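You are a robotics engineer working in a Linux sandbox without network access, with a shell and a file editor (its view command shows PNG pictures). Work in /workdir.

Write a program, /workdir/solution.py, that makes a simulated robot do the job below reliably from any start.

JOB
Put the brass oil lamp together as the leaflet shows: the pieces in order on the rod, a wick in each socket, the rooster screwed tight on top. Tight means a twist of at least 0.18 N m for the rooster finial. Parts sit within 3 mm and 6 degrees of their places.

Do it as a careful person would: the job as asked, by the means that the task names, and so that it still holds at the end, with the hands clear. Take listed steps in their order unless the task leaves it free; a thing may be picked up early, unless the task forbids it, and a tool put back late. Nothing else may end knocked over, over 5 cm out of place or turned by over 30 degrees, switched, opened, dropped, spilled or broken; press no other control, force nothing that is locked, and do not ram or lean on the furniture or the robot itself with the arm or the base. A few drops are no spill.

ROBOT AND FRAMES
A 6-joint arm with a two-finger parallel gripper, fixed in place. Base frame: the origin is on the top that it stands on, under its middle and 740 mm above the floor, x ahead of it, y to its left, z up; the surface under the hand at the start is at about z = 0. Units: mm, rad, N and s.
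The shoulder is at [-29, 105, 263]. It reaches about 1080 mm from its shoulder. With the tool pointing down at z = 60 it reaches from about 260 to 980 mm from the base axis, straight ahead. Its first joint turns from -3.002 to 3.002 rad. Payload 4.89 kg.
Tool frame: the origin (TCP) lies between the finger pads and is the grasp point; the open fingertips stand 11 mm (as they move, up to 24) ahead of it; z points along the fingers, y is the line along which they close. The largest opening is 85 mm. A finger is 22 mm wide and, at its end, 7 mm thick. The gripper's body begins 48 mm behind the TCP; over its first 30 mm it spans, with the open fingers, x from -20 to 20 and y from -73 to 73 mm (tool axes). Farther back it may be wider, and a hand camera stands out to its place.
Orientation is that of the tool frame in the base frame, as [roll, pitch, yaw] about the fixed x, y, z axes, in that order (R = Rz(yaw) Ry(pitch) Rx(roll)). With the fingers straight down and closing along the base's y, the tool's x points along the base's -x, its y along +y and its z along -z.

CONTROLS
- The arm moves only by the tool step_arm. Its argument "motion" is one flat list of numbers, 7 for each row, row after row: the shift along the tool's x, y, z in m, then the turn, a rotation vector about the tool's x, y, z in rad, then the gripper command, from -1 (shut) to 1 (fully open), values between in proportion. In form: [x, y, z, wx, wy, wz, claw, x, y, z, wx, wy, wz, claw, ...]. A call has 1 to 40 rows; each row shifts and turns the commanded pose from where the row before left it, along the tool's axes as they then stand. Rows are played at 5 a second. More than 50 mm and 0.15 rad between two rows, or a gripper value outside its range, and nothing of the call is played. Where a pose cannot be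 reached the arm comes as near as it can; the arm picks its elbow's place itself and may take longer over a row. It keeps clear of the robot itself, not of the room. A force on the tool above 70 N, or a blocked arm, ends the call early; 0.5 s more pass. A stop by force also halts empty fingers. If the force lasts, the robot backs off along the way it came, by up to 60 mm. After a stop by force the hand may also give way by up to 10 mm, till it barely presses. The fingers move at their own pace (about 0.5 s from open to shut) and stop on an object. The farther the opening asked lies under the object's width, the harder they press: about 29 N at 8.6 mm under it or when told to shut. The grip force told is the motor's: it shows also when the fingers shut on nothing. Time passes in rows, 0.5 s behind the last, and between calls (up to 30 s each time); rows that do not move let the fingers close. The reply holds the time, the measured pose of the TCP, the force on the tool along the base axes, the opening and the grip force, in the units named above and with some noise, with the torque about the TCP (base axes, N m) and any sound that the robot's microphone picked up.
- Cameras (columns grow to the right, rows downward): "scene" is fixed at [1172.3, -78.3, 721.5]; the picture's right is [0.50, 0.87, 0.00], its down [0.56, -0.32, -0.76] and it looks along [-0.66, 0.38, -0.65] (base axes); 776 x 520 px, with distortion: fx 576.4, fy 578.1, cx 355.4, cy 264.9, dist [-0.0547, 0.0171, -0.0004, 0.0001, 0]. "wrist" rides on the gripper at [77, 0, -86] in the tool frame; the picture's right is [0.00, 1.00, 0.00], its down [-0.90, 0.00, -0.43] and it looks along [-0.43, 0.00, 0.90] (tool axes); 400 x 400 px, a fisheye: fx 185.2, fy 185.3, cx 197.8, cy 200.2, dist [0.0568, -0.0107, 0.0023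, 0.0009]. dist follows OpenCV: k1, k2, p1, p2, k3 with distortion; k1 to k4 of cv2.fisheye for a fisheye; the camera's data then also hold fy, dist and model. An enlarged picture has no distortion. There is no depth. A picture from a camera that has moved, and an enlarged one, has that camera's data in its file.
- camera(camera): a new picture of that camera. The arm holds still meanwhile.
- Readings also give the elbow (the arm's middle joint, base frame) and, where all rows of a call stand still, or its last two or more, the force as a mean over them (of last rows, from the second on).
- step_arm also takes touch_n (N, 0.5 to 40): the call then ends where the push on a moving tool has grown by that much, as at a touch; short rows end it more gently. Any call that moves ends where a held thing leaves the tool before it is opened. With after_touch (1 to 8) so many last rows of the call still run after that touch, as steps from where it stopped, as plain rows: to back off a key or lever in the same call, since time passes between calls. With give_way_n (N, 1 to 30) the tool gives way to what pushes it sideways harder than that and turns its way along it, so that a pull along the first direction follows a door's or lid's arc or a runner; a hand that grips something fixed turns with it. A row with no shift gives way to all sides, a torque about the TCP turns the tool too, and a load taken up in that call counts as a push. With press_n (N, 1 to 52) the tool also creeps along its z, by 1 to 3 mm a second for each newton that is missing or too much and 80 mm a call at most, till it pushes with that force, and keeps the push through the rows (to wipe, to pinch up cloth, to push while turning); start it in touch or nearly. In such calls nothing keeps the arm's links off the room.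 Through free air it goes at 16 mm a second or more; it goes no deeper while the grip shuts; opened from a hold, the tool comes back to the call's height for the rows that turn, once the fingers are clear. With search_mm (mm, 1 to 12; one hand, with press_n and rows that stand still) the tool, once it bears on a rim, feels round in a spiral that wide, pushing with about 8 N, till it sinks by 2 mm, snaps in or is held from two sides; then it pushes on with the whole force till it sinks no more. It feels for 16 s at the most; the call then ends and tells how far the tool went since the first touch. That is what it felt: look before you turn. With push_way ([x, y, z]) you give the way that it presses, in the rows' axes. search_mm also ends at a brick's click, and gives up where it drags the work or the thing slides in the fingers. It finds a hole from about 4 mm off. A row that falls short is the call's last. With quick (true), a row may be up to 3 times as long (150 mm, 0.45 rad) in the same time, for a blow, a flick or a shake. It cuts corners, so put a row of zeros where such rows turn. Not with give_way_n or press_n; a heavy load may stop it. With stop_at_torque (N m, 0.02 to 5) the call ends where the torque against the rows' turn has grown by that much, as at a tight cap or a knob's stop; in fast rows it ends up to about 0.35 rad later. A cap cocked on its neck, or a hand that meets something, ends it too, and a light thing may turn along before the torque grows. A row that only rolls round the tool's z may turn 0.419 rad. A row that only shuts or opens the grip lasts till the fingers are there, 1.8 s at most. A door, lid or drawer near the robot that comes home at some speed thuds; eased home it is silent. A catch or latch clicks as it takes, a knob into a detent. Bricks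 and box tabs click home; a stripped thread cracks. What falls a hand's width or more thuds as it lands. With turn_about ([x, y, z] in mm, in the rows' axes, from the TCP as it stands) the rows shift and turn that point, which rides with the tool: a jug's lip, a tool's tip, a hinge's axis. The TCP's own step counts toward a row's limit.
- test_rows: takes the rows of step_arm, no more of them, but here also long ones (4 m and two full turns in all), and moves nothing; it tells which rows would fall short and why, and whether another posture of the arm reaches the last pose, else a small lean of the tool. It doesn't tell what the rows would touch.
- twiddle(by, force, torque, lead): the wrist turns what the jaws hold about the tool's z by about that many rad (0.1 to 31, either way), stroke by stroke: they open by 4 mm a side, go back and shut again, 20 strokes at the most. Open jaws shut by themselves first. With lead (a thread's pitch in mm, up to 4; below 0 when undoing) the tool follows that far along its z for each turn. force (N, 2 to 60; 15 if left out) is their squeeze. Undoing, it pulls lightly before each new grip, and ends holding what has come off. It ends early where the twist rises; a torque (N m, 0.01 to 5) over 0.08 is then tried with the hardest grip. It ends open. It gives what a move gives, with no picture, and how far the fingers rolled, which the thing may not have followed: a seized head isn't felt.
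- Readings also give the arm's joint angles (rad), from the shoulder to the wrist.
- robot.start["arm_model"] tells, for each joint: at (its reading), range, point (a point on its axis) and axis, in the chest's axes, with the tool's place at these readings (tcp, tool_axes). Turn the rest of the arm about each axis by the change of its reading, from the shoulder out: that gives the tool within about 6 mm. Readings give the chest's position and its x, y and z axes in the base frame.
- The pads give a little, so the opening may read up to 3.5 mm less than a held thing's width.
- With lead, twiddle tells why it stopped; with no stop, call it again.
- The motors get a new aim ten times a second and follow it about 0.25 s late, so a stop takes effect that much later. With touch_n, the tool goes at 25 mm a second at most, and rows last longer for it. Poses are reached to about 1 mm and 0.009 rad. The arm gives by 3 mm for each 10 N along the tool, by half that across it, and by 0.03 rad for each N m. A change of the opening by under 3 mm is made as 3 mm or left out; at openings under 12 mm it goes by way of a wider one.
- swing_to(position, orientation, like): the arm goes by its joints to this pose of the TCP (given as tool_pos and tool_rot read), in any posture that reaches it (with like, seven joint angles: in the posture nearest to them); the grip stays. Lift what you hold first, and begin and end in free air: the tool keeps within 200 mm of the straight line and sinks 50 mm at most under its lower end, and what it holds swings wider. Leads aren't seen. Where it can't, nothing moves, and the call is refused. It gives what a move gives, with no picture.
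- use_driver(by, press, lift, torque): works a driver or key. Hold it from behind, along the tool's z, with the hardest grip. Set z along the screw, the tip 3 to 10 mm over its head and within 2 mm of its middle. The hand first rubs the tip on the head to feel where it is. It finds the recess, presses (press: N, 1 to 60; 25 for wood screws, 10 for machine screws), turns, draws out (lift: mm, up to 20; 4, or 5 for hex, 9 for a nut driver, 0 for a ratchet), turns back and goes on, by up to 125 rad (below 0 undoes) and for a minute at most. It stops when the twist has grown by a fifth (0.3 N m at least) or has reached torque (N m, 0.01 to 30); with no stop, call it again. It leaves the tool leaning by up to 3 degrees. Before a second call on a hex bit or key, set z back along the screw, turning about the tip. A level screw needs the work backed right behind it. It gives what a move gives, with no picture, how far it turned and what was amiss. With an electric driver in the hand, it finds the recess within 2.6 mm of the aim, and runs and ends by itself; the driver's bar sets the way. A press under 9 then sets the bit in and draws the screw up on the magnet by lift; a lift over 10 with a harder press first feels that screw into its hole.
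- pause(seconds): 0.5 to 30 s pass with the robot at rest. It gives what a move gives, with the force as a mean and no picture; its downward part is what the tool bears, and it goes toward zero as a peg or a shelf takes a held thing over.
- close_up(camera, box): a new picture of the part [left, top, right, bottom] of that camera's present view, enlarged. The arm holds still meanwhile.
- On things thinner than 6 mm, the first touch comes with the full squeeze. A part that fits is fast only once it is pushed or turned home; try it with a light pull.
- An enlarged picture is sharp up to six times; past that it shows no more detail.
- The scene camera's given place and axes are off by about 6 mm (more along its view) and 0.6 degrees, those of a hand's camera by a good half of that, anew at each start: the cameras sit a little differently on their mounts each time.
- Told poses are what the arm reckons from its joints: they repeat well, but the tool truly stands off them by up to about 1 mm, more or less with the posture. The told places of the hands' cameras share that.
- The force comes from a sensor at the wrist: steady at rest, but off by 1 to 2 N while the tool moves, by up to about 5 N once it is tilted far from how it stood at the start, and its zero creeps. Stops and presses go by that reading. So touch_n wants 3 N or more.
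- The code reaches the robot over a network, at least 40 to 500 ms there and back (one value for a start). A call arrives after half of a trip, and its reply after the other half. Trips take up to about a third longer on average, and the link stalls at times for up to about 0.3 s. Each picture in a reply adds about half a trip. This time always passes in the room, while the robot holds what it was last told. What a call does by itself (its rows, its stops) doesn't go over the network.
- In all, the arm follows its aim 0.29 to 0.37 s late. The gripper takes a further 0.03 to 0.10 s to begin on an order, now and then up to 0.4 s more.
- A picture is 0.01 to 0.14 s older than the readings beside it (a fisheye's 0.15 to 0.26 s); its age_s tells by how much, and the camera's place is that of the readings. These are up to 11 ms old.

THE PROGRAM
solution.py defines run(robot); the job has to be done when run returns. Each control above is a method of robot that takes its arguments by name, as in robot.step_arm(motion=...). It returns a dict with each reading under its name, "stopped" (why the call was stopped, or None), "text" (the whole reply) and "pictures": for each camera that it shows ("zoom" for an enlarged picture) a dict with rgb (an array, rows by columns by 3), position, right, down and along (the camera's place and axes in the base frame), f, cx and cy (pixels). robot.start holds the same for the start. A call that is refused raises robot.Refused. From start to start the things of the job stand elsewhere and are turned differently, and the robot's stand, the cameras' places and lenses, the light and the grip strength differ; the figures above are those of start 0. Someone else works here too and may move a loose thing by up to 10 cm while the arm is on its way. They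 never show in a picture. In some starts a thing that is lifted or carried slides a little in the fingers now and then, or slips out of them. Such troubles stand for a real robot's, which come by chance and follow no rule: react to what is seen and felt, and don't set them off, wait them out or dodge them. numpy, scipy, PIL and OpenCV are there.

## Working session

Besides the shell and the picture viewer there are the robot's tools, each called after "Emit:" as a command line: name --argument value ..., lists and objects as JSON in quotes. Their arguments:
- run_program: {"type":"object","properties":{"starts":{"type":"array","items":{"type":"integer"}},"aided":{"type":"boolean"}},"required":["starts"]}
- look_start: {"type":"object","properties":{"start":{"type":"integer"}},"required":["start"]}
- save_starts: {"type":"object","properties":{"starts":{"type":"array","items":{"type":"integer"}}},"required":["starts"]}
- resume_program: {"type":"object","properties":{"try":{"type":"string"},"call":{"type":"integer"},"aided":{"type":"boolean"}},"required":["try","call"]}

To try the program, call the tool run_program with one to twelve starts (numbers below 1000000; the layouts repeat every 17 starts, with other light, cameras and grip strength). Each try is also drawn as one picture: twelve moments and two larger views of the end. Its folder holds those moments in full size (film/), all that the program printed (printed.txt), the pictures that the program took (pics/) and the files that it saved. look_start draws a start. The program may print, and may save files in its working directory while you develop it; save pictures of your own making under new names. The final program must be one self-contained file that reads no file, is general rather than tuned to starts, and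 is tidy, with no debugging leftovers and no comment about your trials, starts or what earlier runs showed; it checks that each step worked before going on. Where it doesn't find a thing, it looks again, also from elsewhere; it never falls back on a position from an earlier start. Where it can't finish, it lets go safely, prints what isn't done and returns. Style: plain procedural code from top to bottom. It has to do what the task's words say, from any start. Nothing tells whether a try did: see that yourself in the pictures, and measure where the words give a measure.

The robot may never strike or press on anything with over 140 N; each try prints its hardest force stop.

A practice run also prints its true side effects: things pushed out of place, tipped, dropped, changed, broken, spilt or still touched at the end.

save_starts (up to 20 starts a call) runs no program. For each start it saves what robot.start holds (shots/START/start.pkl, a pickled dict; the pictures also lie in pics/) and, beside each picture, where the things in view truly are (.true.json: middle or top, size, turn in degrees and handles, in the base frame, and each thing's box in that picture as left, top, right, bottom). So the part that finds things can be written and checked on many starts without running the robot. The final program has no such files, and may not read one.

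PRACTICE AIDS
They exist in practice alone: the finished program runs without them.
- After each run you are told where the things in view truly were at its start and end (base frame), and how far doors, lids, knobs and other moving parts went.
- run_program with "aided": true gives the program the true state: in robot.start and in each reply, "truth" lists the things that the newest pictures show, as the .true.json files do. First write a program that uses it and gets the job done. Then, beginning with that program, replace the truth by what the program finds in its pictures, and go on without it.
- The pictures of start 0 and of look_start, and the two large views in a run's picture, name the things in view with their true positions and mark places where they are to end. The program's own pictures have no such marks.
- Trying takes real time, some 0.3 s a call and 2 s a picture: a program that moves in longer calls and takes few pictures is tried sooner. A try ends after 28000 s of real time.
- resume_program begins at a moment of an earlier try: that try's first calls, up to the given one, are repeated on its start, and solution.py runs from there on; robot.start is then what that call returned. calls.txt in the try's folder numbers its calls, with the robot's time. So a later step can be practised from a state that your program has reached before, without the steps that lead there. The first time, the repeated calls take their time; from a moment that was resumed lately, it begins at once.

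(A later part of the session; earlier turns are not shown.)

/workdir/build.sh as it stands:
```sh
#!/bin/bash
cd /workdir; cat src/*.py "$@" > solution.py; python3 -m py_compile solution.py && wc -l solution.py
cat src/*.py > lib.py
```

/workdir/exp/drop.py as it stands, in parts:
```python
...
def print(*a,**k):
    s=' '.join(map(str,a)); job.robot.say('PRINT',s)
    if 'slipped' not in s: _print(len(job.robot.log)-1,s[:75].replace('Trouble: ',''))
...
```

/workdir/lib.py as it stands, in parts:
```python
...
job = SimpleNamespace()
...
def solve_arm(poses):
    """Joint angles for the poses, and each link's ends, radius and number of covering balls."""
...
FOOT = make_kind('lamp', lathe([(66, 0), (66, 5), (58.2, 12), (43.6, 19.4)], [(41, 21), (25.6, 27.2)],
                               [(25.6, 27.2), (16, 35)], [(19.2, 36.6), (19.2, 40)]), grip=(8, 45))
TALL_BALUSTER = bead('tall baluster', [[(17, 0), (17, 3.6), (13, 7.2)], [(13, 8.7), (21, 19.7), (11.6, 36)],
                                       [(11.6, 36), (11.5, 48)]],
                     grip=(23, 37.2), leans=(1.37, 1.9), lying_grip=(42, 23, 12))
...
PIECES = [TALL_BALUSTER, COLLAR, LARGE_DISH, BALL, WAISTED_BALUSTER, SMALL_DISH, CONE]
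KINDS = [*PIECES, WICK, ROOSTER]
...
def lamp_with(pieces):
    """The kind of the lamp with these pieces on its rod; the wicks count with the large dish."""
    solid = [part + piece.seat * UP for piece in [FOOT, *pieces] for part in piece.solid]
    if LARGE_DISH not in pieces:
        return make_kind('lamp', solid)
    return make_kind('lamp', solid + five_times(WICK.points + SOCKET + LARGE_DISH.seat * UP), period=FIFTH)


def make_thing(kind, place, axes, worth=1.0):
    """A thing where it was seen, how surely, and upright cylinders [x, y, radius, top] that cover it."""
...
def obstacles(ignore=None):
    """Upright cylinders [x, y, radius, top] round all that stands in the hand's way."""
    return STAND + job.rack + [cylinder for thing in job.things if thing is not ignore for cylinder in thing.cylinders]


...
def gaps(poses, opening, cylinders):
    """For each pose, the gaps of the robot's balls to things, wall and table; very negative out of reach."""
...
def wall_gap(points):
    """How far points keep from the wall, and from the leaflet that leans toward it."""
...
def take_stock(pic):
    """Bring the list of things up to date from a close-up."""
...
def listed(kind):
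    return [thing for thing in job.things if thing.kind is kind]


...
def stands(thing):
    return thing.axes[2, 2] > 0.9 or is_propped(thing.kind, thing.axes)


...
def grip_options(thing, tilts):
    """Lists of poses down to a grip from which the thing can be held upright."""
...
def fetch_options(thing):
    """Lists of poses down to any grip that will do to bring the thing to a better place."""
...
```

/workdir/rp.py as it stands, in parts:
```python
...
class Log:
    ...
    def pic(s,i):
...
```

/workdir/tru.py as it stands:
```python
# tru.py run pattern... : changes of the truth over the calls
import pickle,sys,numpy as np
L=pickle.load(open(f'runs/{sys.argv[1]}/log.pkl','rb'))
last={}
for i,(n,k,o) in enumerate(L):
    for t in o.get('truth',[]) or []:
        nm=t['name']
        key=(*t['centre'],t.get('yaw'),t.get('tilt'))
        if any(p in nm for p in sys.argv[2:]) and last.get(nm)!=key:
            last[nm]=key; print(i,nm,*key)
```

```bash
cd /workdir && cat src/j_screw.py src/z_run.py; cat exp/dev.py exp/r6.py exp/drop.py exp/r11.py; cat t.sh
```

```text
# ---------------------------------------------------------------- the rooster

def azimuth_for(last_joint):
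    """The azimuth in which the upright hand over the rod has its last joint at an angle."""
    return solve_arm(np.r_[lamp().place + ROD_TOP * UP, 0, 0][None])[0][0, 0] + np.pi - last_joint


def screw(pose, centre, angle, step=0.12, **stops):
    """Turn the hand clockwise from a pose round the upright through a centre.  Gives the pose that it ends in."""
    turns = np.linspace(0, -angle, int(abs(angle) / step) + 2)[1:]
    poses = [np.r_[centre + turned(turn * UP) @ (pose[:3] - centre), pose[3] + turn, pose[4]] for turn in turns]
    return poses[-1] if play(poses, **stops) else here()


def locate_cone(pose):
    """Find the top of the stack from two sides while the rooster hovers over it in the pose."""
    places = []
    for side in (-1, 1):
        slide(shifted(pose, 32 * side * tool_axes(pose)[:, 1]), step=16)
        seen = seen_on_rod(CONE, 3.0 if places else 6.0)
        if seen:
            places.append(seen.place)
            set_lamp(np.mean(places, 0), lamp().axes)
    if not places:
        doubt(lamp())
    return bool(places)


def thread_catches():
    """Turn the rooster on the rod's end, and back if it jams.  Tells whether it then resists a light pull."""
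    pose = shifted(aimed(), -2 * UP)
    centre = held_at(pose).place
    turned_to = screw(pose, centre, 4.2, stop_at_torque=0.2)
    if job.reply['stopped']:
        screw(turned_to, centre, -((pose[3] + 0.2 - turned_to[3]) % (2 * np.pi)))
    height = job.place[2]
    move_by(10 * UP, step=1, touch_n=6)
    return job.place[2] < height + 2.5


def start_rooster():
    """Take the rooster from the table and start it on the rod's thread."""
    pick_up(ROOSTER, ROOSTER.tilts)
    for offset in (0, 2, -2):
        azimuth = azimuth_for(-2.7)
        travel(on_rod(ROD_TOP + HOVER + 30, azimuth))
        check_held()
        across, _, down = job.held.place - (ROOSTER.grip[1] + fingertip_reach(job.width)) * UP
        if abs(across) > 3 or down > 8 or abs(job.held.axes[0, 2]) > 0.06:
            raise Trouble('the rooster has shifted between the fingers')
        if not locate_cone(on_rod(ROD_TOP + HOVER + 10, azimuth)):
            continue
        goal = shifted(on_rod(ROD_TOP + 9, azimuth), offset * heading(azimuth))
        bias = settle(goal, job.held.place, 13 * UP, touch_n=TOUCH)
        if bias is not None and not slide(shifted(goal, -22 * UP) + bias, step=1, touch_n=4) and thread_catches():
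            return release_rooster()
        move_by(30 * UP, step=8)
    raise Trouble('the rooster does not catch on the thread')


def release_rooster():
    """Open the fingers so wide that they can turn round the rooster, and note how it stands."""
    forget(*listed(ROOSTER))
    job.things.append(make_thing(ROOSTER, seated(ROOSTER).place, turned(here()[3] * UP)))
    job.held = None
    grip(WIDE)


def fork_rooster():
    """Turn the open hand back round the rooster, take out the arm's error, and close the fingers loosely on it."""
    first = azimuth_for(-2.2)
    azimuth = first - (first - azimuth_of(known(ROOSTER)[0].axes[:, 0])) % np.pi
    pose = pose_with(pad_corner(FORK, 0), seated(ROOSTER).place + 30 * UP, azimuth, 0.0)
    travel(pose, WIDE)
    job.aim_place = job.aim_place + 0.7 * (job.place - job.aim_place)
    play([pose], FORK, rest=3)
    return pose


def run_rooster_down():
    """Turn the rooster by half turns till it meets the cone bead.  The loose fingers do not push the lamp about."""
    for _ in range(20):
        pose = fork_rooster()
        screw(pose, pose[:3], pose[3] - azimuth_for(1.3), 0.09, stop_at_torque=0.1)
        is_down = job.reply['stopped']
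        release_rooster()
        if is_down:
            return
    raise Trouble('the rooster does not come down on the cone bead')


def tighten_rooster():
    """Press on the rooster, which keeps the foot from turning, and turn it by small steps till it is tight."""
    free_force, free_twist = job.force, job.reply['wrist_torque'][2]
    for _ in range(8):
        pose = shifted(fork_rooster(), -4 * UP)
        grip(SHUT)
        if abs(job.width - ROOSTER.grip[0]) > 3:
            grip(WIDE)
            raise Trouble('the rooster is not found between the fingers')
        twists, tight = [0.0] * 6, False
        while not tight and solve_arm(pose[None])[0][0, 5] < 2.6:
            pose = shifted(pose, 0.1 * (job.force - free_force) * [1, 1, 0])
            pose = screw(pose, pose[:3], 0.07 if twists[-1] > 0.12 else 0.2, rest=3)
            twists.append(job.reply['wrist_torque'][2] - free_twist)
            tight = np.mean(twists[-2:]) > TIGHT or min(twists[-6:]) > FIRM
        release_rooster()
        if tight:
            return move_by(70 * UP)
    raise Trouble('the rooster does not come tight')


# ---------------------------------------------------------------- the job

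def begin(robot):
    """Set up what the program knows, from the readings and pictures of the start."""
    job.robot, job.wrist = robot, robot.start['pictures']['wrist']
    note(robot.start)
    job.aim_place, job.aim_axes, job.opening = job.place, job.axes, FULL_OPENING
    job.told_place = job.wrist_place = job.axes.T @ (job.wrist['position'] - job.place)
    job.told_axes = job.wrist_axes = job.axes.T @ camera_axes(job.wrist)
    job.scene_turn, job.table_hues = np.eye(3), {'scene': [], 'wrist': []}
    job.things, job.rack, job.failed_grips, job.held = [], [], [], None
    job.wall = job.table = np.zeros((2 * MAP_SPAN // MAP_CELL,) * 2, np.uint8)
    job.wall_gap, job.table_middle = np.full(job.wall.shape, 500.0), job.place * [1, 1, 0]
    job.wall_normal, job.wall_front, job.leaflet_front = np.zeros(3), -MAP_SPAN, MAP_SPAN
    job.lamp_kind, job.lamp_yaw, job.loose_kinds = FOOT, 0.0, list(KINDS)
    job.may_lie = {ROOSTER.name}
    job.lost_at_lamp = job.wicks_in_doubt = job.calibrated = job.foot_moved = False


def look_round():
    """Find the things, and correct both cameras."""
    slide(np.r_[job.place[:2], 400, here()[3:]])
    map_room()
    survey()
    job.calibrated = job.calibrated or calibrate_wrist()
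    if not job.calibrated:
        travel(plan_look(lamp())[0][0])
        job.calibrated = calibrate_wrist()
    if not job.calibrated:
        raise Trouble('the hand camera does not show the finger pads')
    calibrate_scene()


def recover(trouble):
    """Get the hand clear after a step has gone wrong, and look round if something has fallen."""
    at_lamp = any(np.linalg.norm(thing.place[:2] - job.place[:2]) < 110 for thing in listed(job.lamp_kind))
    job.lost_at_lamp = job.lost_at_lamp or at_lamp and job.held is None
    job.wicks_in_doubt |= LARGE_DISH not in job.loose_kinds and (at_lamp or isinstance(trouble, Dropped))
    if isinstance(trouble, Dropped):
        grip(job.held_width + 12)
    rise = ROD_TOP + 25 - held_at(here()).place[2] if job.held and at_lamp else np.clip(330 - job.place[2], 0, 60)
    move_by(max(rise, 0) * UP, step=10, touch_n=15)
    if job.held:
        put_down()
    if isinstance(trouble, Dropped):
        survey()


def attempt(step, *arguments):
    """Do a step, several times if need be; a refused call counts as trouble too.  Tells whether it worked."""
    trouble, job.lost_at_lamp = None, False
    for _ in range(8):
        try:
            if trouble:
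                recover(trouble)
            step(*arguments)
            return True
        except (*MISHAPS, job.robot.Refused) as error:
            print(f'Trouble: {error}.')
            trouble = error
    attempt_to_rest(trouble)
    return False


def attempt_to_rest(trouble):
    """Put down what the hand holds and take the arm away."""
    for _ in range(3):
        try:
            recover(trouble)
            return park()
        except (*MISHAPS, job.robot.Refused) as error:
            trouble = error


def steps_of_job():
    pieces = [(f'put the {piece.name} on the rod', mount, piece) for piece in PIECES]
    wicks = [(f'stand a wick in socket {index + 1}', set_wick, index) for index in range(5)]
    checks = [(f'see to the wick in socket {index + 1}', keep_wick, index) for index in range(5)]
    return [('find the parts', look_round), ('make room round the foot', make_room),
            *pieces[:3], *wicks, *pieces[3:5], *checks, *pieces[5:],
            ('start the rooster on the thread', start_rooster), ('screw the rooster down', run_rooster_down),
            ('turn the rooster tight', tighten_rooster), *checks, ('take the hand away', park)]


def run(robot):
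    begin(robot)
    steps = steps_of_job()
    for number, (_, *step) in enumerate(steps):
        if not attempt(*step):
            print('Not done: ' + '; '.join(text for text, *_ in steps[number:]) + '.')
            return
    print('The lamp is assembled and the rooster is tight.')
import builtins, pickle, time, sys, traceback, os
np.set_printoptions(precision=2,suppress=True,linewidth=200)
def _who():
    f=sys._getframe(2); n=[]
    while f and len(n)<3:
        if f.f_code.co_name not in ('send','move_by','play','f','<genexpr>','<lambda>','_fit','slide'): n.append(f.f_code.co_name)
        f=f.f_back
    return '<'.join(n[:2])
class Rec:
    def __init__(s,robot): s.r=robot; s.start=robot.start; s.log=[('start',{},robot.start)]; s.Refused=robot.Refused; s.out=open('trace.txt','w')
    def say(s,*a): builtins.print(len(s.log)-1,*a,file=s.out,flush=True)
    def __getattr__(s,name):
        def f(**k):
            out=getattr(s.r,name)(**k); s.log.append((name,k,pickle.loads(pickle.dumps(out))))
            if 'tool_pos' in out:
                s.say(name,_who(),'t',out['time_s'],'n',len(k.get('motion',[]))//7,np.array(out['tool_pos']),'err',(np.array(out['tool_pos'])-(sys._getframe(1).f_locals['place'] if sys._getframe(1).f_code.co_name=='send' else job.aim_place)).round(1),'F',np.array(out.get('mean force',out['contact_force'])).round(1),'T',np.array(out['wrist_torque']),'w',out['gripper_width'],out['stopped'] or '',out.get('sound',''),[l for l in out['text'].split('\n') if 'sound' in l or 'hear' in l or 'leant' in l] or '')
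            return out
        return f
    def save(s): pickle.dump(s.log,open('log.pkl','wb'))
_fit0=fit
def fit(pic,kind,place,axes,freedom,slack=3.0):
    r=_fit0(pic,kind,place,axes,freedom,slack); w=_who()
    if 'recognise' not in w:
        job.robot.say('  fit',w,getattr(kind,'name','pads'),r[0],'d',r[0]-place,'turn',(Rotation.from_matrix(r[1]@axes.T).as_rotvec()*57.3).round(1),'share',round(r[2],2))
        im=np.ascontiguousarray(pic['rgb'][...,::-1]).copy()
        for P,N,b in visible_edges(pic,kind,r[0],r[1]):
            for u,v in project(pic,P).round().astype(int): im[v,u]=(255,0,255)
        cv2.imwrite(f'fit_{len(job.robot.log)-1:04d}_{slack:g}.jpg',im[::-1,::-1])
    return r
_rec0=recognise
def recognise(pic,ev,mask):
    r=_rec0(pic,ev,mask); job.robot.say('  rec',pic['camera'],*((r.kind.name,r.middle.round(1),round(r.worth,2)) if r else ('none',on_plane(pic,mask[:,0].mean(0),12).round()))); return r
def checkpoint(name):
    d={k:v for k,v in vars(job).items() if k!='robot'}
    pickle.dump((d,PIECES,WICK,ROOSTER,FOOT),open(f'ck_{len(job.robot.log)-1:04d}.pkl','wb')); job.robot.say('CHECKPOINT',name)
def restore(robot,path):
    d=pickle.load(open(path,'rb'))[0]; K={k.name:k for k in [*PIECES,WICK,ROOSTER,FOOT]}
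    kind=lambda k:K.get(k.name,k)
    def thing(t):
        n=make_thing(kind(t.kind),t.place,t.axes); n.worth=t.worth; return n
    vars(job).update(d); job.robot=robot; n=len(KINDS)-len(job.loose_kinds); K['lamp']=job.lamp_kind=lamp_with(PIECES[:n]) if n else FOOT
    job.things=[thing(t) for t in job.things]; job.held=job.held and thing(job.held)
    job.loose_kinds=[kind(k) for k in job.loose_kinds]
    if 'tool_pos' in robot.start:
        told=job.place; note(robot.start)
        if np.linalg.norm(told-job.place)>1.5: robot.say('RESUMED ELSEWHERE',job.place-told); job.aim_place=job.aim_place+job.place-told
_run,_attempt,_print,_share=run,attempt,print,share_of
def print(*a,**k):
    _print(len(job.robot.log)-1,*a,**k); job.robot.say('PRINT',*a)
def share_of(c,p):
    r=_share(c,p); job.robot.say('  share',_who(),c,round(float(r),2)); return r
def attempt(step,*a):
    checkpoint(step.__name__+' '+' '.join(str(getattr(x,'name',x)) for x in a)); return _attempt(step,*a)
def run(robot):
    robot=Rec(robot)
    try: _run(robot)
    finally: robot.save()
# practice only: let go of pieces on the way, to exercise the recovery
_send=send; DROPS={}; RNG=None; DROP_P={'wick':0.25}; DROP_ALL=0.7
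def send(poses,stops):
    global RNG
    if RNG is None: RNG=np.random.default_rng(int(job.wrist['rgb'].astype(int).sum())+SEED)
    f=sys._getframe(2)
    if job.held and f.f_code.co_name=='travel' and len(poses)>9 and job.place[2]<110:
        name=job.held.kind.name; key=(name,job.dev_step)
        if key not in DROPS:
            DROPS[key]=RNG.random()<DROP_P.get(name,DROP_ALL)
            if DROPS[key]:
                k=int(RNG.integers(1,min(len(poses)-4,14))); r=job.robot; orig=r.step_arm
                def hack(motion,**kw):
                    m=list(motion); m[7*k+6]=m[7*k+13]=m[7*k+20]=float(2*(job.held_width+9)/FULL_OPENING-1)
                    orig(motion=m,**kw); return orig(motion=2*([0.0]*6+[-1.0]))
                r.step_arm=hack; r.say('FORCED DROP',name,poses[k+1].round())
                try: return _send(poses[:k+3],stops)
                finally: del r.step_arm
    return _send(poses,stops)
_att2=attempt
def attempt(step,*a):
    job.dev_step=(step.__name__,*[str(getattr(x,'name',x)) for x in a])
    if step.__name__=='run_rooster_down': raise SystemExit
    return _att2(step,*a)
_run2=run
def print(*a,**k):
    s=' '.join(map(str,a)); job.robot.say('PRINT',s)
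    if 'slipped' not in s: _print(len(job.robot.log)-1,s[:75].replace('Trouble: ',''))
def run(robot):
    try: _run2(robot)
    except SystemExit: _print('DONE; drops',sum(DROPS.values()))
SEED=1
# resume: everything but the rooster is on
def run(robot):
    st=dict(robot.start)
    r=robot.pause(seconds=0.5); st.update({k:v for k,v in r.items() if k!='pictures'}); st['pictures']=robot.camera(camera='wrist')['pictures']
    robot=Rec(robot); robot.start=st
    try:
        begin(robot); restore(robot,sorted(__import__('glob').glob('/workdir/runs/037_start30011/ck_*.pkl'))[-1]); job.aim_place,job.aim_axes,job.opening=job.place,job.axes,job.width
        print(attempt(start_rooster))
    finally: robot.save()
#!/bin/bash
./tr.sh $1 $2 $3 tip_share ${4:-170} | awk '!/ fit /{print;next} {k=$1; s=$NF; if(!(k in b)||s>b[k]){b[k]=s; if(k in seen) {print "   better:",$0} else {print; seen[k]=1}}}' | sed -e 's/ err \[[^]]*\]/&/' 
```

```bash
cd /workdir && cat tr.sh; R=039_start3017; grep -E "PRINT|FORCED|CHECKPOINT" runs/$R/trace.txt | head -40; python3 tru.py $R "tall" | head -20
```

```text
#!/bin/bash
# tr.sh run from to : compact trace
awk -v a=$2 -v b=$3 '$1>=a && $1<=b' runs/$1/trace.txt | sed -e 's/step_arm //' -e 's/stopped in row \([0-9]*\): the force on the tool changed.*/TOUCH row \1/' -e 's/  */ /g' -e 's/\[ /[/g' -e 's/ \]/]/g' | grep -v "${4:-ZZZ}" | cut -c1-${5:-190}
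0 CHECKPOINT look_round 
33 CHECKPOINT make_room 
33 CHECKPOINT mount tall baluster
46 FORCED DROP tall baluster [  38. -346.  164.    0.    1.]
48 PRINT Trouble: the tall baluster has slipped out of the fingers.
91 PRINT Trouble: the hand has no room to take the tall baluster.
164 PRINT Trouble: the tall baluster does not stay upright.
237 PRINT Trouble: the tall baluster does not stay upright.
310 PRINT Trouble: the tall baluster does not stay upright.
349 PRINT Trouble: there is no free way for the arm.
350 PRINT Trouble: there is no free way for the arm.
396 PRINT Trouble: the tall baluster is not between the open fingers.
398 PRINT Not done: put the tall baluster on the rod; put the flat collar on the rod; put the large dish on the rod; stand a wick in socket 1; stand a wick in socket 2; stand a wick in socket 3; stand a wick in socket 4; stand a wick in socket 5; put the ball bead on the rod; put the waisted baluster on the rod; see to the wick in socket 1; see to the wick in socket 2; see to the wick in socket 3; see to the wick in socket 4; see to the wick in socket 5; put the small dish on the rod; put the cone bead on the rod; start the rooster on the thread; screw the rooster down; turn the rooster tight; see to the wick in socket 1; see to the wick in socket 2; see to the wick in socket 3; see to the wick in socket 4; see to the wick in socket 5; take the hand away.
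0 tall baluster 23.0 -329.0 24.0 29.0 0
44 tall baluster 22.0 -330.0 24.0 23.0 1
45 tall baluster 22.0 -329.0 46.0 23.0 1
47 tall baluster 20.0 -386.0 17.0 -10.0 107
73 tall baluster 20.0 -384.0 18.0 -9.0 105
74 tall baluster 5.0 -472.0 20.0 -10.0 90
75 tall baluster 3.0 -479.0 17.0 -17.0 107
76 tall baluster 3.0 -479.0 17.0 -16.0 107
86 tall baluster 4.0 -476.0 18.0 -16.0 106
87 tall baluster -46.0 -549.0 18.0 -14.0 101
88 tall baluster -47.0 -552.0 17.0 -17.0 107
101 tall baluster -47.0 -551.0 17.0 -17.0 107
102 tall baluster -28.0 -463.0 17.0 -17.0 107
113 tall baluster -28.0 -461.0 18.0 -17.0 106
114 tall baluster -12.0 -371.0 20.0 -10.0 89
115 tall baluster -13.0 -378.0 17.0 -17.0 107
125 tall baluster -13.0 -376.0 18.0 -17.0 106
126 tall baluster -31.0 -464.0 18.0 -16.0 103
127 tall baluster -31.0 -465.0 17.0 -18.0 107
137 tall baluster -31.0 -463.0 17.0 -18.0 107
```

```bash
cd /workdir && R=039_start3016; grep -E "PRINT|FORCED|CHECKPOINT" runs/$R/trace.txt | head -70; cat tru.py; cat mont.py; cat rp.py
```

```text
0 CHECKPOINT look_round 
30 CHECKPOINT make_room 
38 CHECKPOINT mount tall baluster
67 CHECKPOINT mount flat collar
79 FORCED DROP flat collar [516. 182. 240.   3.   1.]
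81 PRINT Trouble: the flat collar has slipped out of the fingers.
125 CHECKPOINT mount large dish
137 FORCED DROP large dish [305. 291. 157.   5.   1.]
139 PRINT Trouble: the large dish has slipped out of the fingers.
164 PRINT Trouble: the fingers closed to 0 mm on the large dish.
205 CHECKPOINT set_wick 0
231 CHECKPOINT set_wick 1
244 FORCED DROP wick [670. 128. 180.   4.   0.]
246 PRINT Trouble: the wick has slipped out of the fingers.
318 CHECKPOINT set_wick 2
336 PRINT Trouble: the wick does not sit in the fingers as it should.
350 FORCED DROP wick [915. 257. 180.   4.   0.]
352 PRINT Trouble: the wick has slipped out of the fingers.
384 CHECKPOINT set_wick 3
408 CHECKPOINT set_wick 4
471 CHECKPOINT mount ball bead
484 FORCED DROP ball bead [424.  14. 173.   2.   1.]
486 PRINT Trouble: the ball bead has slipped out of the fingers.
523 CHECKPOINT mount waisted baluster
535 FORCED DROP waisted baluster [601. 220. 307.   4.   1.]
537 PRINT Trouble: the waisted baluster has slipped out of the fingers.
594 CHECKPOINT keep_wick 0
597 CHECKPOINT keep_wick 1
612 PRINT Trouble: the hand has no room to take the wick.
656 PRINT Trouble: the hand has no room to reach the wick.
671 PRINT Trouble: the hand has no room to take the wick.
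710 PRINT Trouble: the hand has no room to reach the wick.
737 PRINT Trouble: the hand has no room to reach the wick.
750 PRINT Trouble: the hand has no room to take the wick.
772 PRINT Trouble: the hand has no room to take the wick.
787 PRINT Trouble: the hand has no room to reach the wick.
789 PRINT Not done: see to the wick in socket 2; see to the wick in socket 3; see to the wick in socket 4; see to the wick in socket 5; put the small dish on the rod; put the cone bead on the rod; start the rooster on the thread; screw the rooster down; turn the rooster tight; see to the wick in socket 1; see to the wick in socket 2; see to the wick in socket 3; see to the wick in socket 4; see to the wick in socket 5; take the hand away.
# tru.py run pattern... : changes of the truth over the calls
import pickle,sys,numpy as np
L=pickle.load(open(f'runs/{sys.argv[1]}/log.pkl','rb'))
last={}
for i,(n,k,o) in enumerate(L):
    for t in o.get('truth',[]) or []:
        nm=t['name']
        key=(*t['centre'],t.get('yaw'),t.get('tilt'))
        if any(p in nm for p in sys.argv[2:]) and last.get(nm)!=key:
            last[nm]=key; print(i,nm,*key)
import cv2,numpy as np,sys,glob
def mont(files,out,cols=3,size=None,crop=None):
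    ims=[cv2.imread(x) if isinstance(x,str) else x for x in files]
    if crop: ims=[i[crop[1]:crop[3],crop[0]:crop[2]] for i in ims]
    if size is None: size=(ims[0].shape[1],ims[0].shape[0])
    res=[]
    for i in ims:
        s=min(size[0]/i.shape[1],size[1]/i.shape[0])
        j=cv2.resize(i,(int(i.shape[1]*s),int(i.shape[0]*s)),interpolation=cv2.INTER_AREA if s<1 else cv2.INTER_CUBIC)
        c=np.zeros((size[1],size[0],3),np.uint8); c[:j.shape[0],:j.shape[1]]=j; res.append(c)
    while len(res)%cols: res.append(np.zeros_like(res[0]))
    cv2.imwrite(out,np.vstack([np.hstack(res[i:i+cols]) for i in range(0,len(res),cols)]))
# replay helpers
import pickle,sys,glob
from t3 import *
from mont import mont
np.set_printoptions(precision=2,suppress=True,linewidth=200)
class Log:
    def __init__(s,run,ck=None):
        s.L=pickle.load(open(f'runs/{run}/log.pkl','rb'))
        cks=sorted(glob.glob(f'runs/{run}/ck_*.pkl')); s.d=pickle.load(open(ck or cks[0],'rb'))[0]; vars(job).update(s.d)
    def pic(s,i):
        k,o=s.L[i][1:]
        for j in range(i,-1,-1):
            if 'tool_pos' in s.L[j][2]: note(s.L[j][2]); break
        pic=dict(o['pictures']['zoom'])
        if k['camera']=='wrist':
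            job.axes = Rotation.from_matrix(camera_axes(pic) @ job.told_axes.T).as_matrix()
            job.place = pic['position'] - job.axes @ job.told_place
        job.table_hues=getattr(job,'table_hues',{'scene':[],'wrist':[]}); job.scene_turn=getattr(job,'scene_turn',np.eye(3))
        job.view=prepared(pic,k['camera']); return job.view
def show(pic,kind,place,axes):
    im=np.ascontiguousarray(pic['rgb'][...,::-1]).copy()
    for P,N,b in visible_edges(pic,kind,place,axes):
        for u,v in project(pic,P).round().astype(int): im[v,u]=(255,0,255)
    return im[::-1,::-1] if pic['camera']=='wrist' else im
```

```bash
cd /workdir && R=039_start3017; python3 tru.py $R "tall" | sed -n 20,80p; ./t.sh $R 48 128 | grep -v " fit \|share" | cut -c1-150 | head -130
```

```text
137 tall baluster -31.0 -463.0 17.0 -18.0 107
138 tall baluster -13.0 -375.0 18.0 -17.0 105
139 tall baluster -13.0 -376.0 17.0 -18.0 107
149 tall baluster -13.0 -374.0 18.0 -17.0 106
150 tall baluster -29.0 -462.0 18.0 -17.0 106
151 tall baluster -29.0 -463.0 17.0 -18.0 107
161 tall baluster -29.0 -461.0 17.0 -18.0 107
162 tall baluster -12.0 -371.0 20.0 -10.0 90
163 tall baluster -13.0 -378.0 17.0 -17.0 107
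164 tall baluster -13.0 -378.0 17.0 -16.0 107
174 tall baluster -13.0 -376.0 17.0 -17.0 107
175 tall baluster -29.0 -464.0 18.0 -16.0 105
176 tall baluster -29.0 -465.0 17.0 -18.0 107
186 tall baluster -29.0 -462.0 18.0 -18.0 106
187 tall baluster -13.0 -375.0 19.0 -10.0 90
188 tall baluster -14.0 -382.0 17.0 -17.0 107
189 tall baluster -13.0 -382.0 17.0 -13.0 107
198 tall baluster -12.0 -380.0 17.0 -14.0 107
199 tall baluster -30.0 -467.0 18.0 -14.0 104
200 tall baluster -31.0 -469.0 17.0 -16.0 107
210 tall baluster -30.0 -467.0 18.0 -16.0 105
211 tall baluster -13.0 -377.0 19.0 -10.0 90
212 tall baluster -15.0 -384.0 17.0 -17.0 107
213 tall baluster -14.0 -384.0 17.0 -13.0 107
222 tall baluster -15.0 -382.0 19.0 -11.0 90
223 tall baluster -32.0 -469.0 19.0 -11.0 90
224 tall baluster -33.0 -474.0 18.0 -17.0 106
225 tall baluster -32.0 -476.0 17.0 -13.0 107
234 tall baluster -32.0 -474.0 18.0 -13.0 106
235 tall baluster -14.0 -384.0 19.0 -10.0 90
236 tall baluster -15.0 -391.0 17.0 -17.0 107
237 tall baluster -15.0 -391.0 17.0 -14.0 107
247 tall baluster -15.0 -389.0 18.0 -15.0 105
248 tall baluster -29.0 -477.0 19.0 -10.0 90
249 tall baluster -30.0 -484.0 17.0 -17.0 107
250 tall baluster -29.0 -484.0 17.0 -14.0 107
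259 tall baluster -29.0 -481.0 18.0 -15.0 106
260 tall baluster -12.0 -392.0 20.0 -10.0 89
261 tall baluster -11.0 -389.0 20.0 -5.0 80
271 tall baluster -12.0 -386.0 19.0 -10.0 89
272 tall baluster -20.0 -475.0 19.0 -10.0 89
273 tall baluster -21.0 -480.0 18.0 -15.0 103
274 tall baluster -20.0 -482.0 17.0 -13.0 107
283 tall baluster -20.0 -480.0 19.0 -10.0 90
284 tall baluster -4.0 -390.0 19.0 -10.0 90
285 tall baluster -5.0 -394.0 18.0 -16.0 103
286 tall baluster -4.0 -397.0 17.0 -13.0 107
295 tall baluster -5.0 -395.0 19.0 -10.0 90
296 tall baluster -26.0 -481.0 19.0 -10.0 90
297 tall baluster -26.0 -485.0 18.0 -16.0 104
298 tall baluster -26.0 -488.0 17.0 -13.0 107
307 tall baluster -26.0 -486.0 18.0 -14.0 106
308 tall baluster -10.0 -397.0 20.0 -10.0 89
309 tall baluster -12.0 -403.0 17.0 -18.0 107
310 tall baluster -11.0 -403.0 17.0 -16.0 107
320 tall baluster -11.0 -401.0 18.0 -18.0 106
321 tall baluster -59.0 -476.0 19.0 -10.0 90
322 tall baluster -61.0 -482.0 17.0 -17.0 107
332 tall baluster -61.0 -480.0 17.0 -18.0 107
333 tall baluster -99.0 -561.0 17.0 -18.0 107
344 tall baluster -102.0 -562.0 17.0 -12.0 107
48 hack<travel t 58.7 n 2 [47.2 -362.9 178.2] err [17.1 -33.6 94.4] F [-1.2 -0.2 0.7] T [0. -0.17 0.] w 0.0 
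48 PRINT Trouble: the tall baluster has slipped out of the fingers.
49 grip<recover t 60.4 n 2 [47.2 -362.9 178.2] err [0.7 0.2 0.6] F [-1.2 -0.2 0.7] T [-0.01 -0.16 0.01] w 32.8 
50 recover<attempt t 63.9 n 9 [46.8 -362.9 238.] err [0.3 0.2 0.4] F [-1.2 0.2 0.3] T [-0.02 -0.13 -0.01] w 32.8 
51 travel<park t 69.2 n 22 [166.8 -364.2 400.7] err [0.3 0.6 0.7] F [-0.3 -0.2 -1.] T [-0.01 -0.03 0.] w 32.8 
53 rec scene lamp [294. -543.2 22.3] 0.94
53 rec scene wick [167.1 -581.4 11.6] 0.93
54 rec scene small dish [242.3 -923.5 11.7] 0.93
55 rec scene large dish [242.8 -205.6 14.7] 0.71
56 rec scene flat collar [81.3 -736.2 6.5] 0.88
56 rec scene ball bead [49.8 -624.9 13.] 0.89
57 rec scene rooster [448.1 -700.2 12.7] 0.65
58 rec scene tall baluster [20.9 -381.4 20.] 0.77
59 rec scene waisted baluster [97.8 -558. 15.9] 0.9
59 rec scene wick [167. -581.5 11.6] 0.89
60 rec scene ball bead [49.8 -624.9 13.] 0.88
61 rec scene cone bead [241.2 -363.6 9.3] 0.87
61 rec scene wick [143.9 -403.5 11.6] 1.1
63 rec scene wick [242. -732.6 11.6] 0.85
63 rec scene wick [254.9 -688.1 11.6] 0.94
63 rec scene wick [211.9 -677.9 11.6] 1.0
64 rec scene cone bead [241.2 -363.8 9.3] 0.86
64 rec scene wick [143.7 -403.8 11.6] 1.06
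65 travel<inspect t 84.9 n 14 [24.4 -381.2 146.4] err [0.5 0.8 0.3] F [-0.9 0. 1.] T [-0.12 -0.14 0.04] w 72.8 
66 rec wrist tall baluster [19.2 -383.3 20.] 0.82
67 travel<go_down_to t 87.0 n 3 [22.5 -383.7 146.5] err [0.3 0.1 0.4] F [-0.2 0.8 0.2] T [-0.13 -0.03 0.02] w 72.8 
68 go_down_to<drag_aside t 91.5 n 5 [22.2 -383.1 61.3] err [-0. 0.7 0.2] F [-0.7 0.6 1.5] T [-0.12 -0.19 0.02] w 72.8 
69 settle<go_down_to t 93.4 n 3 [22.3 -383.1 42.3] err [0.1 0.7 0.2] F [-0.8 0.2 1.2] T [-0.07 -0.16 -0.01] w 72.8 
70 settle<go_down_to t 94.9 n 3 [22.2 -383.2 33.3] err [0. 1.4 0.3] F [-0.9 1. 1.6] T [-0.17 -0.25 0.04] w 72.8 
71 settle<go_down_to t 96.2 n 3 [22.5 -384.8 28.7] err [0.3 0.5 0.6] F [-1. 1. 1.1] T [-0.17 -0.21 0.04] w 72.8 
72 settle<go_down_to t 97.5 n 3 [21.9 -384. 25.4] err [-0. 0.4 -0.] F [-0.7 0.4 0.9] T [-0.08 -0.17 -0.01] w 72.8 
73 grip<drag_aside t 99.5 n 2 [22. -384. 25.6] err [0.1 0.4 0.2] F [-1.2 0.5 0.8] T [-0.1 -0.22 0.] w 54.1 
74 drag_aside<pick_up t 104.2 n 14 [6.9 -472.5 26.4] err [0.3 0.4 0.2] F [-1.3 0.4 0.1] T [-0.04 -0.17 -0.04] w 48.0 
75 grip<let_go t 105.5 n 2 [6.9 -472.5 26.4] err [0.3 0.4 0.2] F [-1.5 0.5 -0.4] T [-0.07 -0.21 -0.01] w 66.9 
76 let_go<drag_aside t 107.5 n 6 [32.6 -476.9 64.] err [1.1 0.4 0.5] F [-1.5 0.5 0.6] T [-0.07 -0.23 -0.03] w 66.9 
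77 travel<inspect t 117.9 n 40 [7.8 -471.5 146.2] err [0.9 0.5 0.1] F [-0.6 0.6 0.3] T [-0.02 -0.1 -0.03] w 72.8 
78 rec wrist tall baluster [6.2 -476.1 20.] 0.76
79 travel<go_down_to t 127.8 n 40 [107.1 -711. 146.5] err [0.6 0.2 0.4] F [-0.7 0.4 0.3] T [-0.05 -0.12 -0.01] w 72.8 
80 travel<go_down_to t 130.6 n 10 [9.6 -476.7 145.8] err [0.6 0.4 -0.3] F [-1. 0.8 0.9] T [-0.11 -0.1 0.] w 72.8 
81 go_down_to<drag_aside t 135.1 n 5 [9.4 -476.8 61.4] err [0.4 0.3 0.3] F [-1.6 0.1 1.4] T [-0.05 -0.28 -0.05] w 72.8 
82 settle<go_down_to t 136.9 n 3 [9.7 -476.9 41.8] err [0.7 0.2 -0.3] F [-0.6 0.1 0.7] T [-0.05 -0.1 -0.02] w 72.8 
83 settle<go_down_to t 138.4 n 3 [9.5 -476.8 33.5] err [1.1 0.5 0.] F [-0.6 0.3 0.2] T [-0.06 -0.08 -0.01] w 72.8 
84 settle<go_down_to t 139.8 n 3 [9. -477.5 28.4] err [1. 0. -0.] F [-0.7 0.1 1.1] T [-0.07 -0.15 0.] w 72.8 
85 settle<go_down_to t 141.1 n 3 [8.4 -477. 26.4] err [0.4 0.1 0.2] F [-1.2 -0.2 1.2] T [-0.01 -0.24 -0.08] w 72.8 
86 grip<drag_aside t 143.1 n 2 [8.6 -477. 26.8] err [0.6 0.1 0.6] F [-1.2 0.5 2.9] T [0.09 -0.17 -0.09] w 54.1 
87 drag_aside<pick_up t 147.8 n 14 [-42. -550.1 25.5] err [0.7 0.9 -0.3] F [0.2 1. 1.] T [-0.01 -0.08 0.] w 52.8 
88 grip<let_go t 149.1 n 2 [-42. -550. 25.5] err [0.7 1. -0.3] F [-0.2 0.4 0.7] T [-0.05 -0.11 -0.02] w 66.4 
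89 let_go<drag_aside t 151.0 n 6 [-17.7 -558.7 62.2] err [1.1 1. -0.7] F [-1.1 -0.1 -0.] T [0. -0.04 -0.07] w 66.4 
90 travel<inspect t 155.1 n 16 [-44.4 -548.7 151.5] err [0.5 0.6 -0.5] F [-1.2 0.7 -0.9] T [0.06 -0.19 -0.18] w 58.4 
91 rec wrist tall baluster [-47. -548.3 20.] 0.76
91 PRINT Trouble: the hand has no room to take the tall baluster.
92 recover<attempt t 159.1 n 9 [-44.4 -548.7 211.1] err [0.5 0.6 -0.9] F [-0.9 0.8 -0.9] T [0.04 -0.11 -0.11] w 58.4 
93 travel<inspect t 162.4 n 11 [-41.7 -552. 145.4] err [0.2 0.6 0.1] F [-2.1 0.4 0.9] T [-0.12 -0.3 -0.13] w 73.3 
94 rec wrist tall baluster [-47. -548.6 20.] 0.74
95 travel<go_down_to t 164.5 n 3 [-41.7 -552. 145.4] err [0.2 0.9 0.1] F [-2.2 0.8 0.7] T [-0.11 -0.28 -0.13] w 73.3 
96 go_down_to<drag_aside t 169.2 n 5 [-41.4 -551.9 59.8] err [0.5 1. -0.5] F [-2. 0.5 1.7] T [-0.12 -0.33 -0.14] w 73.3 
97 settle<go_down_to t 171.1 n 3 [-41.5 -551.7 41.] err [0.4 1.2 -0.3] F [-1.9 0.3 1.2] T [-0.1 -0.31 -0.12] w 73.3 
98 settle<go_down_to t 172.5 n 3 [-41.3 -553.6 32.5] err [0.9 0.5 -0.3] F [-1.2 0.6 0.9] T [-0.12 -0.17 -0.03] w 73.3 
99 settle<go_down_to t 173.9 n 3 [-42.3 -553. 27.6] err [0.5 0.5 -0.4] F [-0.6 1.1 1.2] T [-0.17 -0.11 0.03] w 73.3 
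100 settle<go_down_to t 175.2 n 3 [-42.3 -552.8 25.5] err [0.1 0.6 -0.2] F [-1.2 1.2 1.1] T [-0.18 -0.22 -0.03] w 73.3 
101 grip<drag_aside t 176.5 n 2 [-42.2 -552.7 25.6] err [0.2 0.7 -0.1] F [-1. 1.6 0.9] T [-0.18 -0.16 0.] w 55.2 
102 drag_aside<pick_up t 181.2 n 14 [-23.6 -464.5 25.4] err [1.1 0.7 -0.1] F [-1.9 -0. 1.2] T [-0.16 -0.2 -0.05] w 55.2 
103 grip<let_go t 182.5 n 2 [-23.6 -464.6 25.4] err [1.1 0.6 -0.1] F [-1.5 0.6 1.] T [-0.15 -0.26 -0.07] w 67.5 
104 let_go<drag_aside t 184.5 n 6 [-0.4 -484.1 57.9] err [0.5 0.9 -0.2] F [-1.4 1.3 0.8] T [-0.16 -0.23 -0.07] w 67.5 
105 travel<inspect t 187.4 n 9 [-21.3 -459.7 145.] err [0.8 1.7 -0.3] F [-1.4 0.3 1.7] T [-0.04 -0.29 -0.03] w 72.8 
106 rec wrist tall baluster [-28.1 -459.6 20.] 0.82
107 travel<go_down_to t 189.4 n 3 [-21.2 -459.7 144.9] err [0.3 1.1 -0.4] F [-1.4 0.4 1.4] T [-0.03 -0.27 -0.05] w 72.8 
108 go_down_to<drag_aside t 194.0 n 5 [-21. -460. 59.8] err [0.5 0.8 -0.5] F [-1.2 0.4 1.1] T [-0.05 -0.21 -0.04] w 72.8 
109 settle<go_down_to t 195.8 n 3 [-21. -460.1 41.2] err [0.5 0.7 -0.1] F [-1. 1. 2.] T [-0.16 -0.31 0.04] w 72.8 
110 settle<go_down_to t 197.3 n 3 [-21.5 -460.5 32.1] err [0.5 1. -0.5] F [-1.4 0.7 1.5] T [-0.12 -0.32 0.03] w 72.8 
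111 settle<go_down_to t 198.6 n 3 [-21.6 -460.6 27.9] err [0.4 1.2 -0.2] F [-1.5 0.3 2.] T [-0.05 -0.3 -0.02] w 72.8 
112 settle<go_down_to t 200.0 n 3 [-21. -461.1 24.7] err [1. 1. -0.8] F [-2. 0.5 1.7] T [-0.06 -0.32 -0.04] w 72.8 
113 grip<drag_aside t 201.5 n 2 [-21. -461.2 24.9] err [1. 0.9 -0.6] F [-2.1 0.1 2.] T [-0.02 -0.39 -0.06] w 53.1 
114 drag_aside<pick_up t 206.2 n 14 [-4.4 -372.6 25.4] err [1.1 0.8 -0.8] F [-1.6 0.1 1.6] T [-0.03 -0.26 -0.04] w 48.0 
115 grip<let_go t 207.5 n 2 [-4.4 -372.7 25.4] err [1.1 0.7 -0.8] F [-1.2 -0. 1.3] T [-0.04 -0.21 -0.04] w 64.8 
116 let_go<drag_aside t 209.4 n 6 [26.2 -377.7 58.5] err [1.2 1. -0.3] F [-0.9 0.6 1.2] T [-0.07 -0.22 -0.02] w 64.8 
117 travel<inspect t 211.8 n 6 [-3.9 -371.5 144.6] err [0.5 1.1 -0.7] F [-1.4 0.8 0.7] T [-0.06 -0.16 -0.01] w 72.8 
118 rec wrist tall baluster [-12.5 -374.8 20.] 0.85
119 travel<go_down_to t 213.8 n 3 [-5. -374.8 144.2] err [0.9 1.2 -1.1] F [-1.2 0.7 0.6] T [-0.07 -0.17 0.03] w 72.8 
120 go_down_to<drag_aside t 218.3 n 5 [-5. -374.7 60.] err [0.9 1.3 -0.3] F [-1.1 0.1 1.6] T [-0.03 -0.3 -0.08] w 72.8 
121 settle<go_down_to t 220.2 n 3 [-5.2 -375. 40.6] err [0.7 1. -0.7] F [-1.5 0.6 1.6] T [-0.13 -0.27 0.04] w 72.8 
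122 settle<go_down_to t 221.6 n 3 [-5.9 -376. 32.4] err [0.8 1. -0.8] F [-1.4 0.7 1.4] T [-0.12 -0.27 0.05] w 72.8 
123 settle<go_down_to t 222.9 n 3 [-5.7 -376.2 28.2] err [1.1 0.9 -0.3] F [-1.4 1. 1.2] T [-0.12 -0.24 0.06] w 72.8 
124 settle<go_down_to t 224.2 n 3 [-5.6 -376.5 24.9] err [1.4 0.4 -0.7] F [-0.7 0.4 1.5] T [-0.04 -0.18 0.01] w 72.8 
125 grip<drag_aside t 225.6 n 2 [-5.7 -376.7 24.9] err [1.3 0.2 -0.7] F [-1.4 0.2 1.7] T [-0.05 -0.29 0.] w 53.1 
126 drag_aside<pick_up t 230.3 n 14 [-23.6 -464.2 25.3] err [0.5 0.6 -0.6] F [-0.9 1.9 2.1] T [-0.08 -0.22 0.03] w 52.8 
127 grip<let_go t 231.6 n 2 [-23.6 -464.2 25.2] err [0.5 0.6 -0.7] F [-1.3 1. 1.] T [-0.12 -0.27 0.02] w 65.3 
128 let_go<drag_aside t 233.5 n 6 [6.4 -469.7 58.2] err [-0. 0.5 -0.3] F [-1.4 0.6 1.2] T [-0.06 -0.23 -0.02] w 65.3 
```

```bash
cd /workdir && ./build.sh && cat t15.py | head -40; head -20 t3.py; ls runs/039_start3017 | grep -v fit_ ; ls runs/039_start3017/film | head -20
```

```text
1876 solution.py
# replay the recognition on the logged close-ups; compare with the truth
from rp import *
import lib,collections,sys,os
NAMES={'lamp':'oil lamp foot','tall baluster':'tall baluster','flat collar':'flat lamp collar','large dish':'large oil dish','ball bead':'ball bead','waisted baluster':'waisted baluster','small dish':'small oil dish','cone bead':'cone bead','wick':'lamp wick','rooster':'rooster finial'}
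res=collections.defaultdict(list); wrong=[]
for run in sorted(glob.glob('runs/03[12]_*'))[int(sys.argv[1])::2]:
    name=run[5:]; cks=sorted(glob.glob(run+'/ck_*.pkl'))
    calls=sorted({int(l.split()[0]) for l in open(run+'/trace.txt') if ' rec ' in l})
    L=Log(name,cks[1]); last=None
    for i in calls[::2]:
        ck=max([c for c in cks[1:] if int(c[-8:-4])<=i],default=cks[1])
        if ck!=last:
            vars(job).update(pickle.load(open(ck,'rb'))[0]); last=ck
            K={k.name:k for k in KINDS}; job.loose_kinds=[K[k.name] for k in job.loose_kinds]; n=len(KINDS)-len(job.loose_kinds); job.lamp_kind=lamp_with(PIECES[:n]) if n else FOOT
        job.things=[]; job.held=None
        p=L.pic(i); take_stock(p); T=L.L[i][2].get('truth',[])
        for t in job.things:
            d=min([np.linalg.norm(np.array(u['centre'][:2])-t.middle[:2]) for u in T if u['name']==NAMES[t.kind.name]],default=999)
            if d<35: res[p['camera'],t.kind.name].append(t.worth)
            else: wrong.append((name,i,t.kind.name,round(t.worth,2),round(d)))
for k in sorted(res): v=np.sort(res[k]); print(k,len(v),v[:4].round(2),np.median(v).round(2))
print(wrong)
import pickle,sys,time,numpy as np,cv2,json
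import lib as S
from lib import *
class Fake:
    Refused=Exception
    def __init__(s,n):
        s.start=pickle.load(open(f'shots/{n}/start.pkl','rb')); s.p=np.array(s.start['tool_pos']); s.R=Rotation.from_euler('xyz',s.start['tool_rot']).as_matrix(); s.n=0
    def camera(s,camera): return dict(pictures={camera:dict(s.start['pictures'][camera])})
    def step_arm(s,motion,**k):
        for r in np.reshape(motion,(-1,7)):
            assert np.linalg.norm(r[:3])<=0.05 and np.linalg.norm(r[3:6])<=0.15
            s.p=s.p+s.R@r[:3]*1000; s.R=s.R@turned(r[3:6])
        return dict(tool_pos=s.p,tool_rot=Rotation.from_matrix(s.R).as_euler('xyz'),gripper_width=85.2,stopped=None)
    def close_up(s,camera,box):
        s.n+=1
        p=s.start['pictures'][camera]; z=776/(box[2]-box[0]); q={k:p[k] for k in('position','right','down','along')}
        q.update(f=p['f']*z,cx=(p['cx']-box[0])*z,cy=(p['cy']-box[1])*z)
        u,v=np.meshgrid(np.arange(776.),np.arange(519.)); P=p['position']+1000*(((u-q['cx'])/q['f'])[...,None]*p['right']+((v-q['cy'])/q['f'])[...,None]*p['down']+p['along'])
        q['rgb']=cv2.remap(p['rgb'],project(p,P).astype('f4'),None,cv2.INTER_CUBIC); return dict(pictures=dict(zoom=q))
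for n in map(int,sys.argv[1:] if __name__=="__main__" else []):
calls.txt
ck_0000.pkl
ck_0033.pkl
film
film.png
log.pkl
pics
printed.txt
solution.py
trace.txt
00_0s.png
01_20s.png
02_57s.png
03_85s.png
04_135s.png
05_194s.png
06_271s.png
07_382s.png
08_538s.png
09_635s.png
10_720s.png
11_823s.png
```

```bash
cd /workdir && cat > t20.py <<'E'
from rp import *
import lib
def state(run,ck,calls):
    L=Log(run,f'runs/{run}/ck_{ck:04d}.pkl')
    K={k.name:k for k in KINDS}; job.loose_kinds=[K[k.name] for k in job.loose_kinds]; n=len(KINDS)-len(job.loose_kinds); K['lamp']=job.lamp_kind=lamp_with(PIECES[:n]) if n else FOOT
    job.things=[make_thing(K[t.kind.name],t.place,t.axes,t.worth) for t in job.things]; job.held=None
    job.may_lie={k.name for k in KINDS}
    for i in calls:
        if L.L[i][0]=='close_up': take_stock(L.pic(i))
    return L
if __name__=='__main__':
    L=state('039_start3017',33,[58,66])
    for t in job.things: print(t.kind.name,t.middle.round(),t.axes[:,2].round(2))
    t=[t for t in listed(TALL_BALUSTER) if not stands(t)][0]
    print(job.wall_normal,job.wall_front,job.leaflet_front,wall_gap(t.middle))
    job.things=[u for u in job.things if u.kind is not TALL_BALUSTER or u is t]
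    for o in grip_options(t,())+fetch_options(t)[::5]:
        g=gaps(o[-1:],58,obstacles(t))[0]; print(o[-1],g.min().round(),g.argmin(),len(g),solve_arm(o[-1:])[0][0])
E
python3 t20.py
```

```text
lamp [ 294. -543.   22.] [0. 0. 1.]
small dish [ 242. -924.   12.] [0. 0. 1.]
large dish [ 243. -206.   15.] [0. 0. 1.]
flat collar [  81. -736.    6.] [0. 0. 1.]
rooster [ 448. -700.   13.] [ 0.36 -0.92 -0.16]
waisted baluster [  98. -558.   16.] [0. 0. 1.]
wick [ 167. -582.   12.] [0. 0. 1.]
ball bead [  50. -625.   13.] [0. 0. 1.]
wick [ 242. -733.   12.] [0. 0. 1.]
wick [ 212. -678.   12.] [0. 0. 1.]
wick [ 255. -688.   12.] [0. 0. 1.]
cone bead [ 241. -364.    9.] [0. 0. 1.]
wick [ 144. -404.   12.] [0. 0. 1.]
tall baluster [  19. -383.   20.] [-0.04 -0.95 -0.32]
[-1.   -0.01  0.  ] -610.2146867937128 -392.89183369225213 375.0
[  18.95 -389.13   31.32   -1.62    0.73] -18.0 33 145 [-1.9   0.63  1.95  1.86  1.76  2.93]
[  20.01 -366.21   31.98   -1.62   -0.76] -500.0 0 145 [-2.45  1.43  2.84  4.83  1.03  2.46]
[  19.24 -382.8    32.64    1.52   -0.68] -24.0 33 145 [-1.91  0.59  2.    1.93  1.75 -0.23]
[  19.92 -368.2    33.52   -1.62   -0.56] -500.0 0 145 [-2.3   0.96  2.83  4.24  1.23  2.54]
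[  19.34 -380.7    34.02    1.52   -0.48] -32.0 34 145 [-1.94  0.49  2.16  2.19  1.72 -0.29]
[  19.82 -370.45   34.64   -1.62   -0.36] -86.0 35 145 [-2.18  0.6   2.75  3.65  1.38  2.61]
[  19.45 -378.36   34.95    1.52   -0.28] -40.0 36 145 [-1.97  0.41  2.31  2.46  1.67 -0.34]
[  19.7  -372.88   35.28   -1.62   -0.16] -65.0 43 145 [-2.09  0.42  2.63  3.19  1.5   2.67]
[  19.56 -375.89   35.4     1.52   -0.08] -50.0 38 145 [-2.02  0.38  2.46  2.76  1.6  -0.4 ]
[  19.59 -375.39   35.43   -1.62    0.04] -53.0 39 145 [-2.03  0.38  2.49  2.83  1.59  2.73]
[  19.68 -373.38   35.35    1.52    0.12] -64.0 43 145 [-2.08  0.41  2.6   3.12  1.52 -0.46]
[  19.47 -377.88   35.08   -1.62    0.24] -42.0 36 145 [-1.98  0.4   2.34  2.52  1.66  2.79]
[  19.8  -370.93   34.8     1.52    0.32] -82.0 33 145 [-2.16  0.55  2.73  3.55  1.41 -0.52]
[  19.36 -380.24   34.24   -1.62    0.44] -34.0 34 145 [-1.94  0.47  2.19  2.24  1.71  2.84]
[  19.9  -368.63   33.78    1.52    0.52] -500.0 0 145 [-2.27  0.87  2.82  4.11  1.26 -0.59]
[  19.26 -382.4    32.95   -1.62    0.64] -27.0 33 145 [-1.92  0.57  2.03  1.98  1.75  2.9 ]
[  20.   -366.59   32.32    1.52    0.72] -500.0 0 145 [-2.42  1.34  2.84  4.73  1.08 -0.66]
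```

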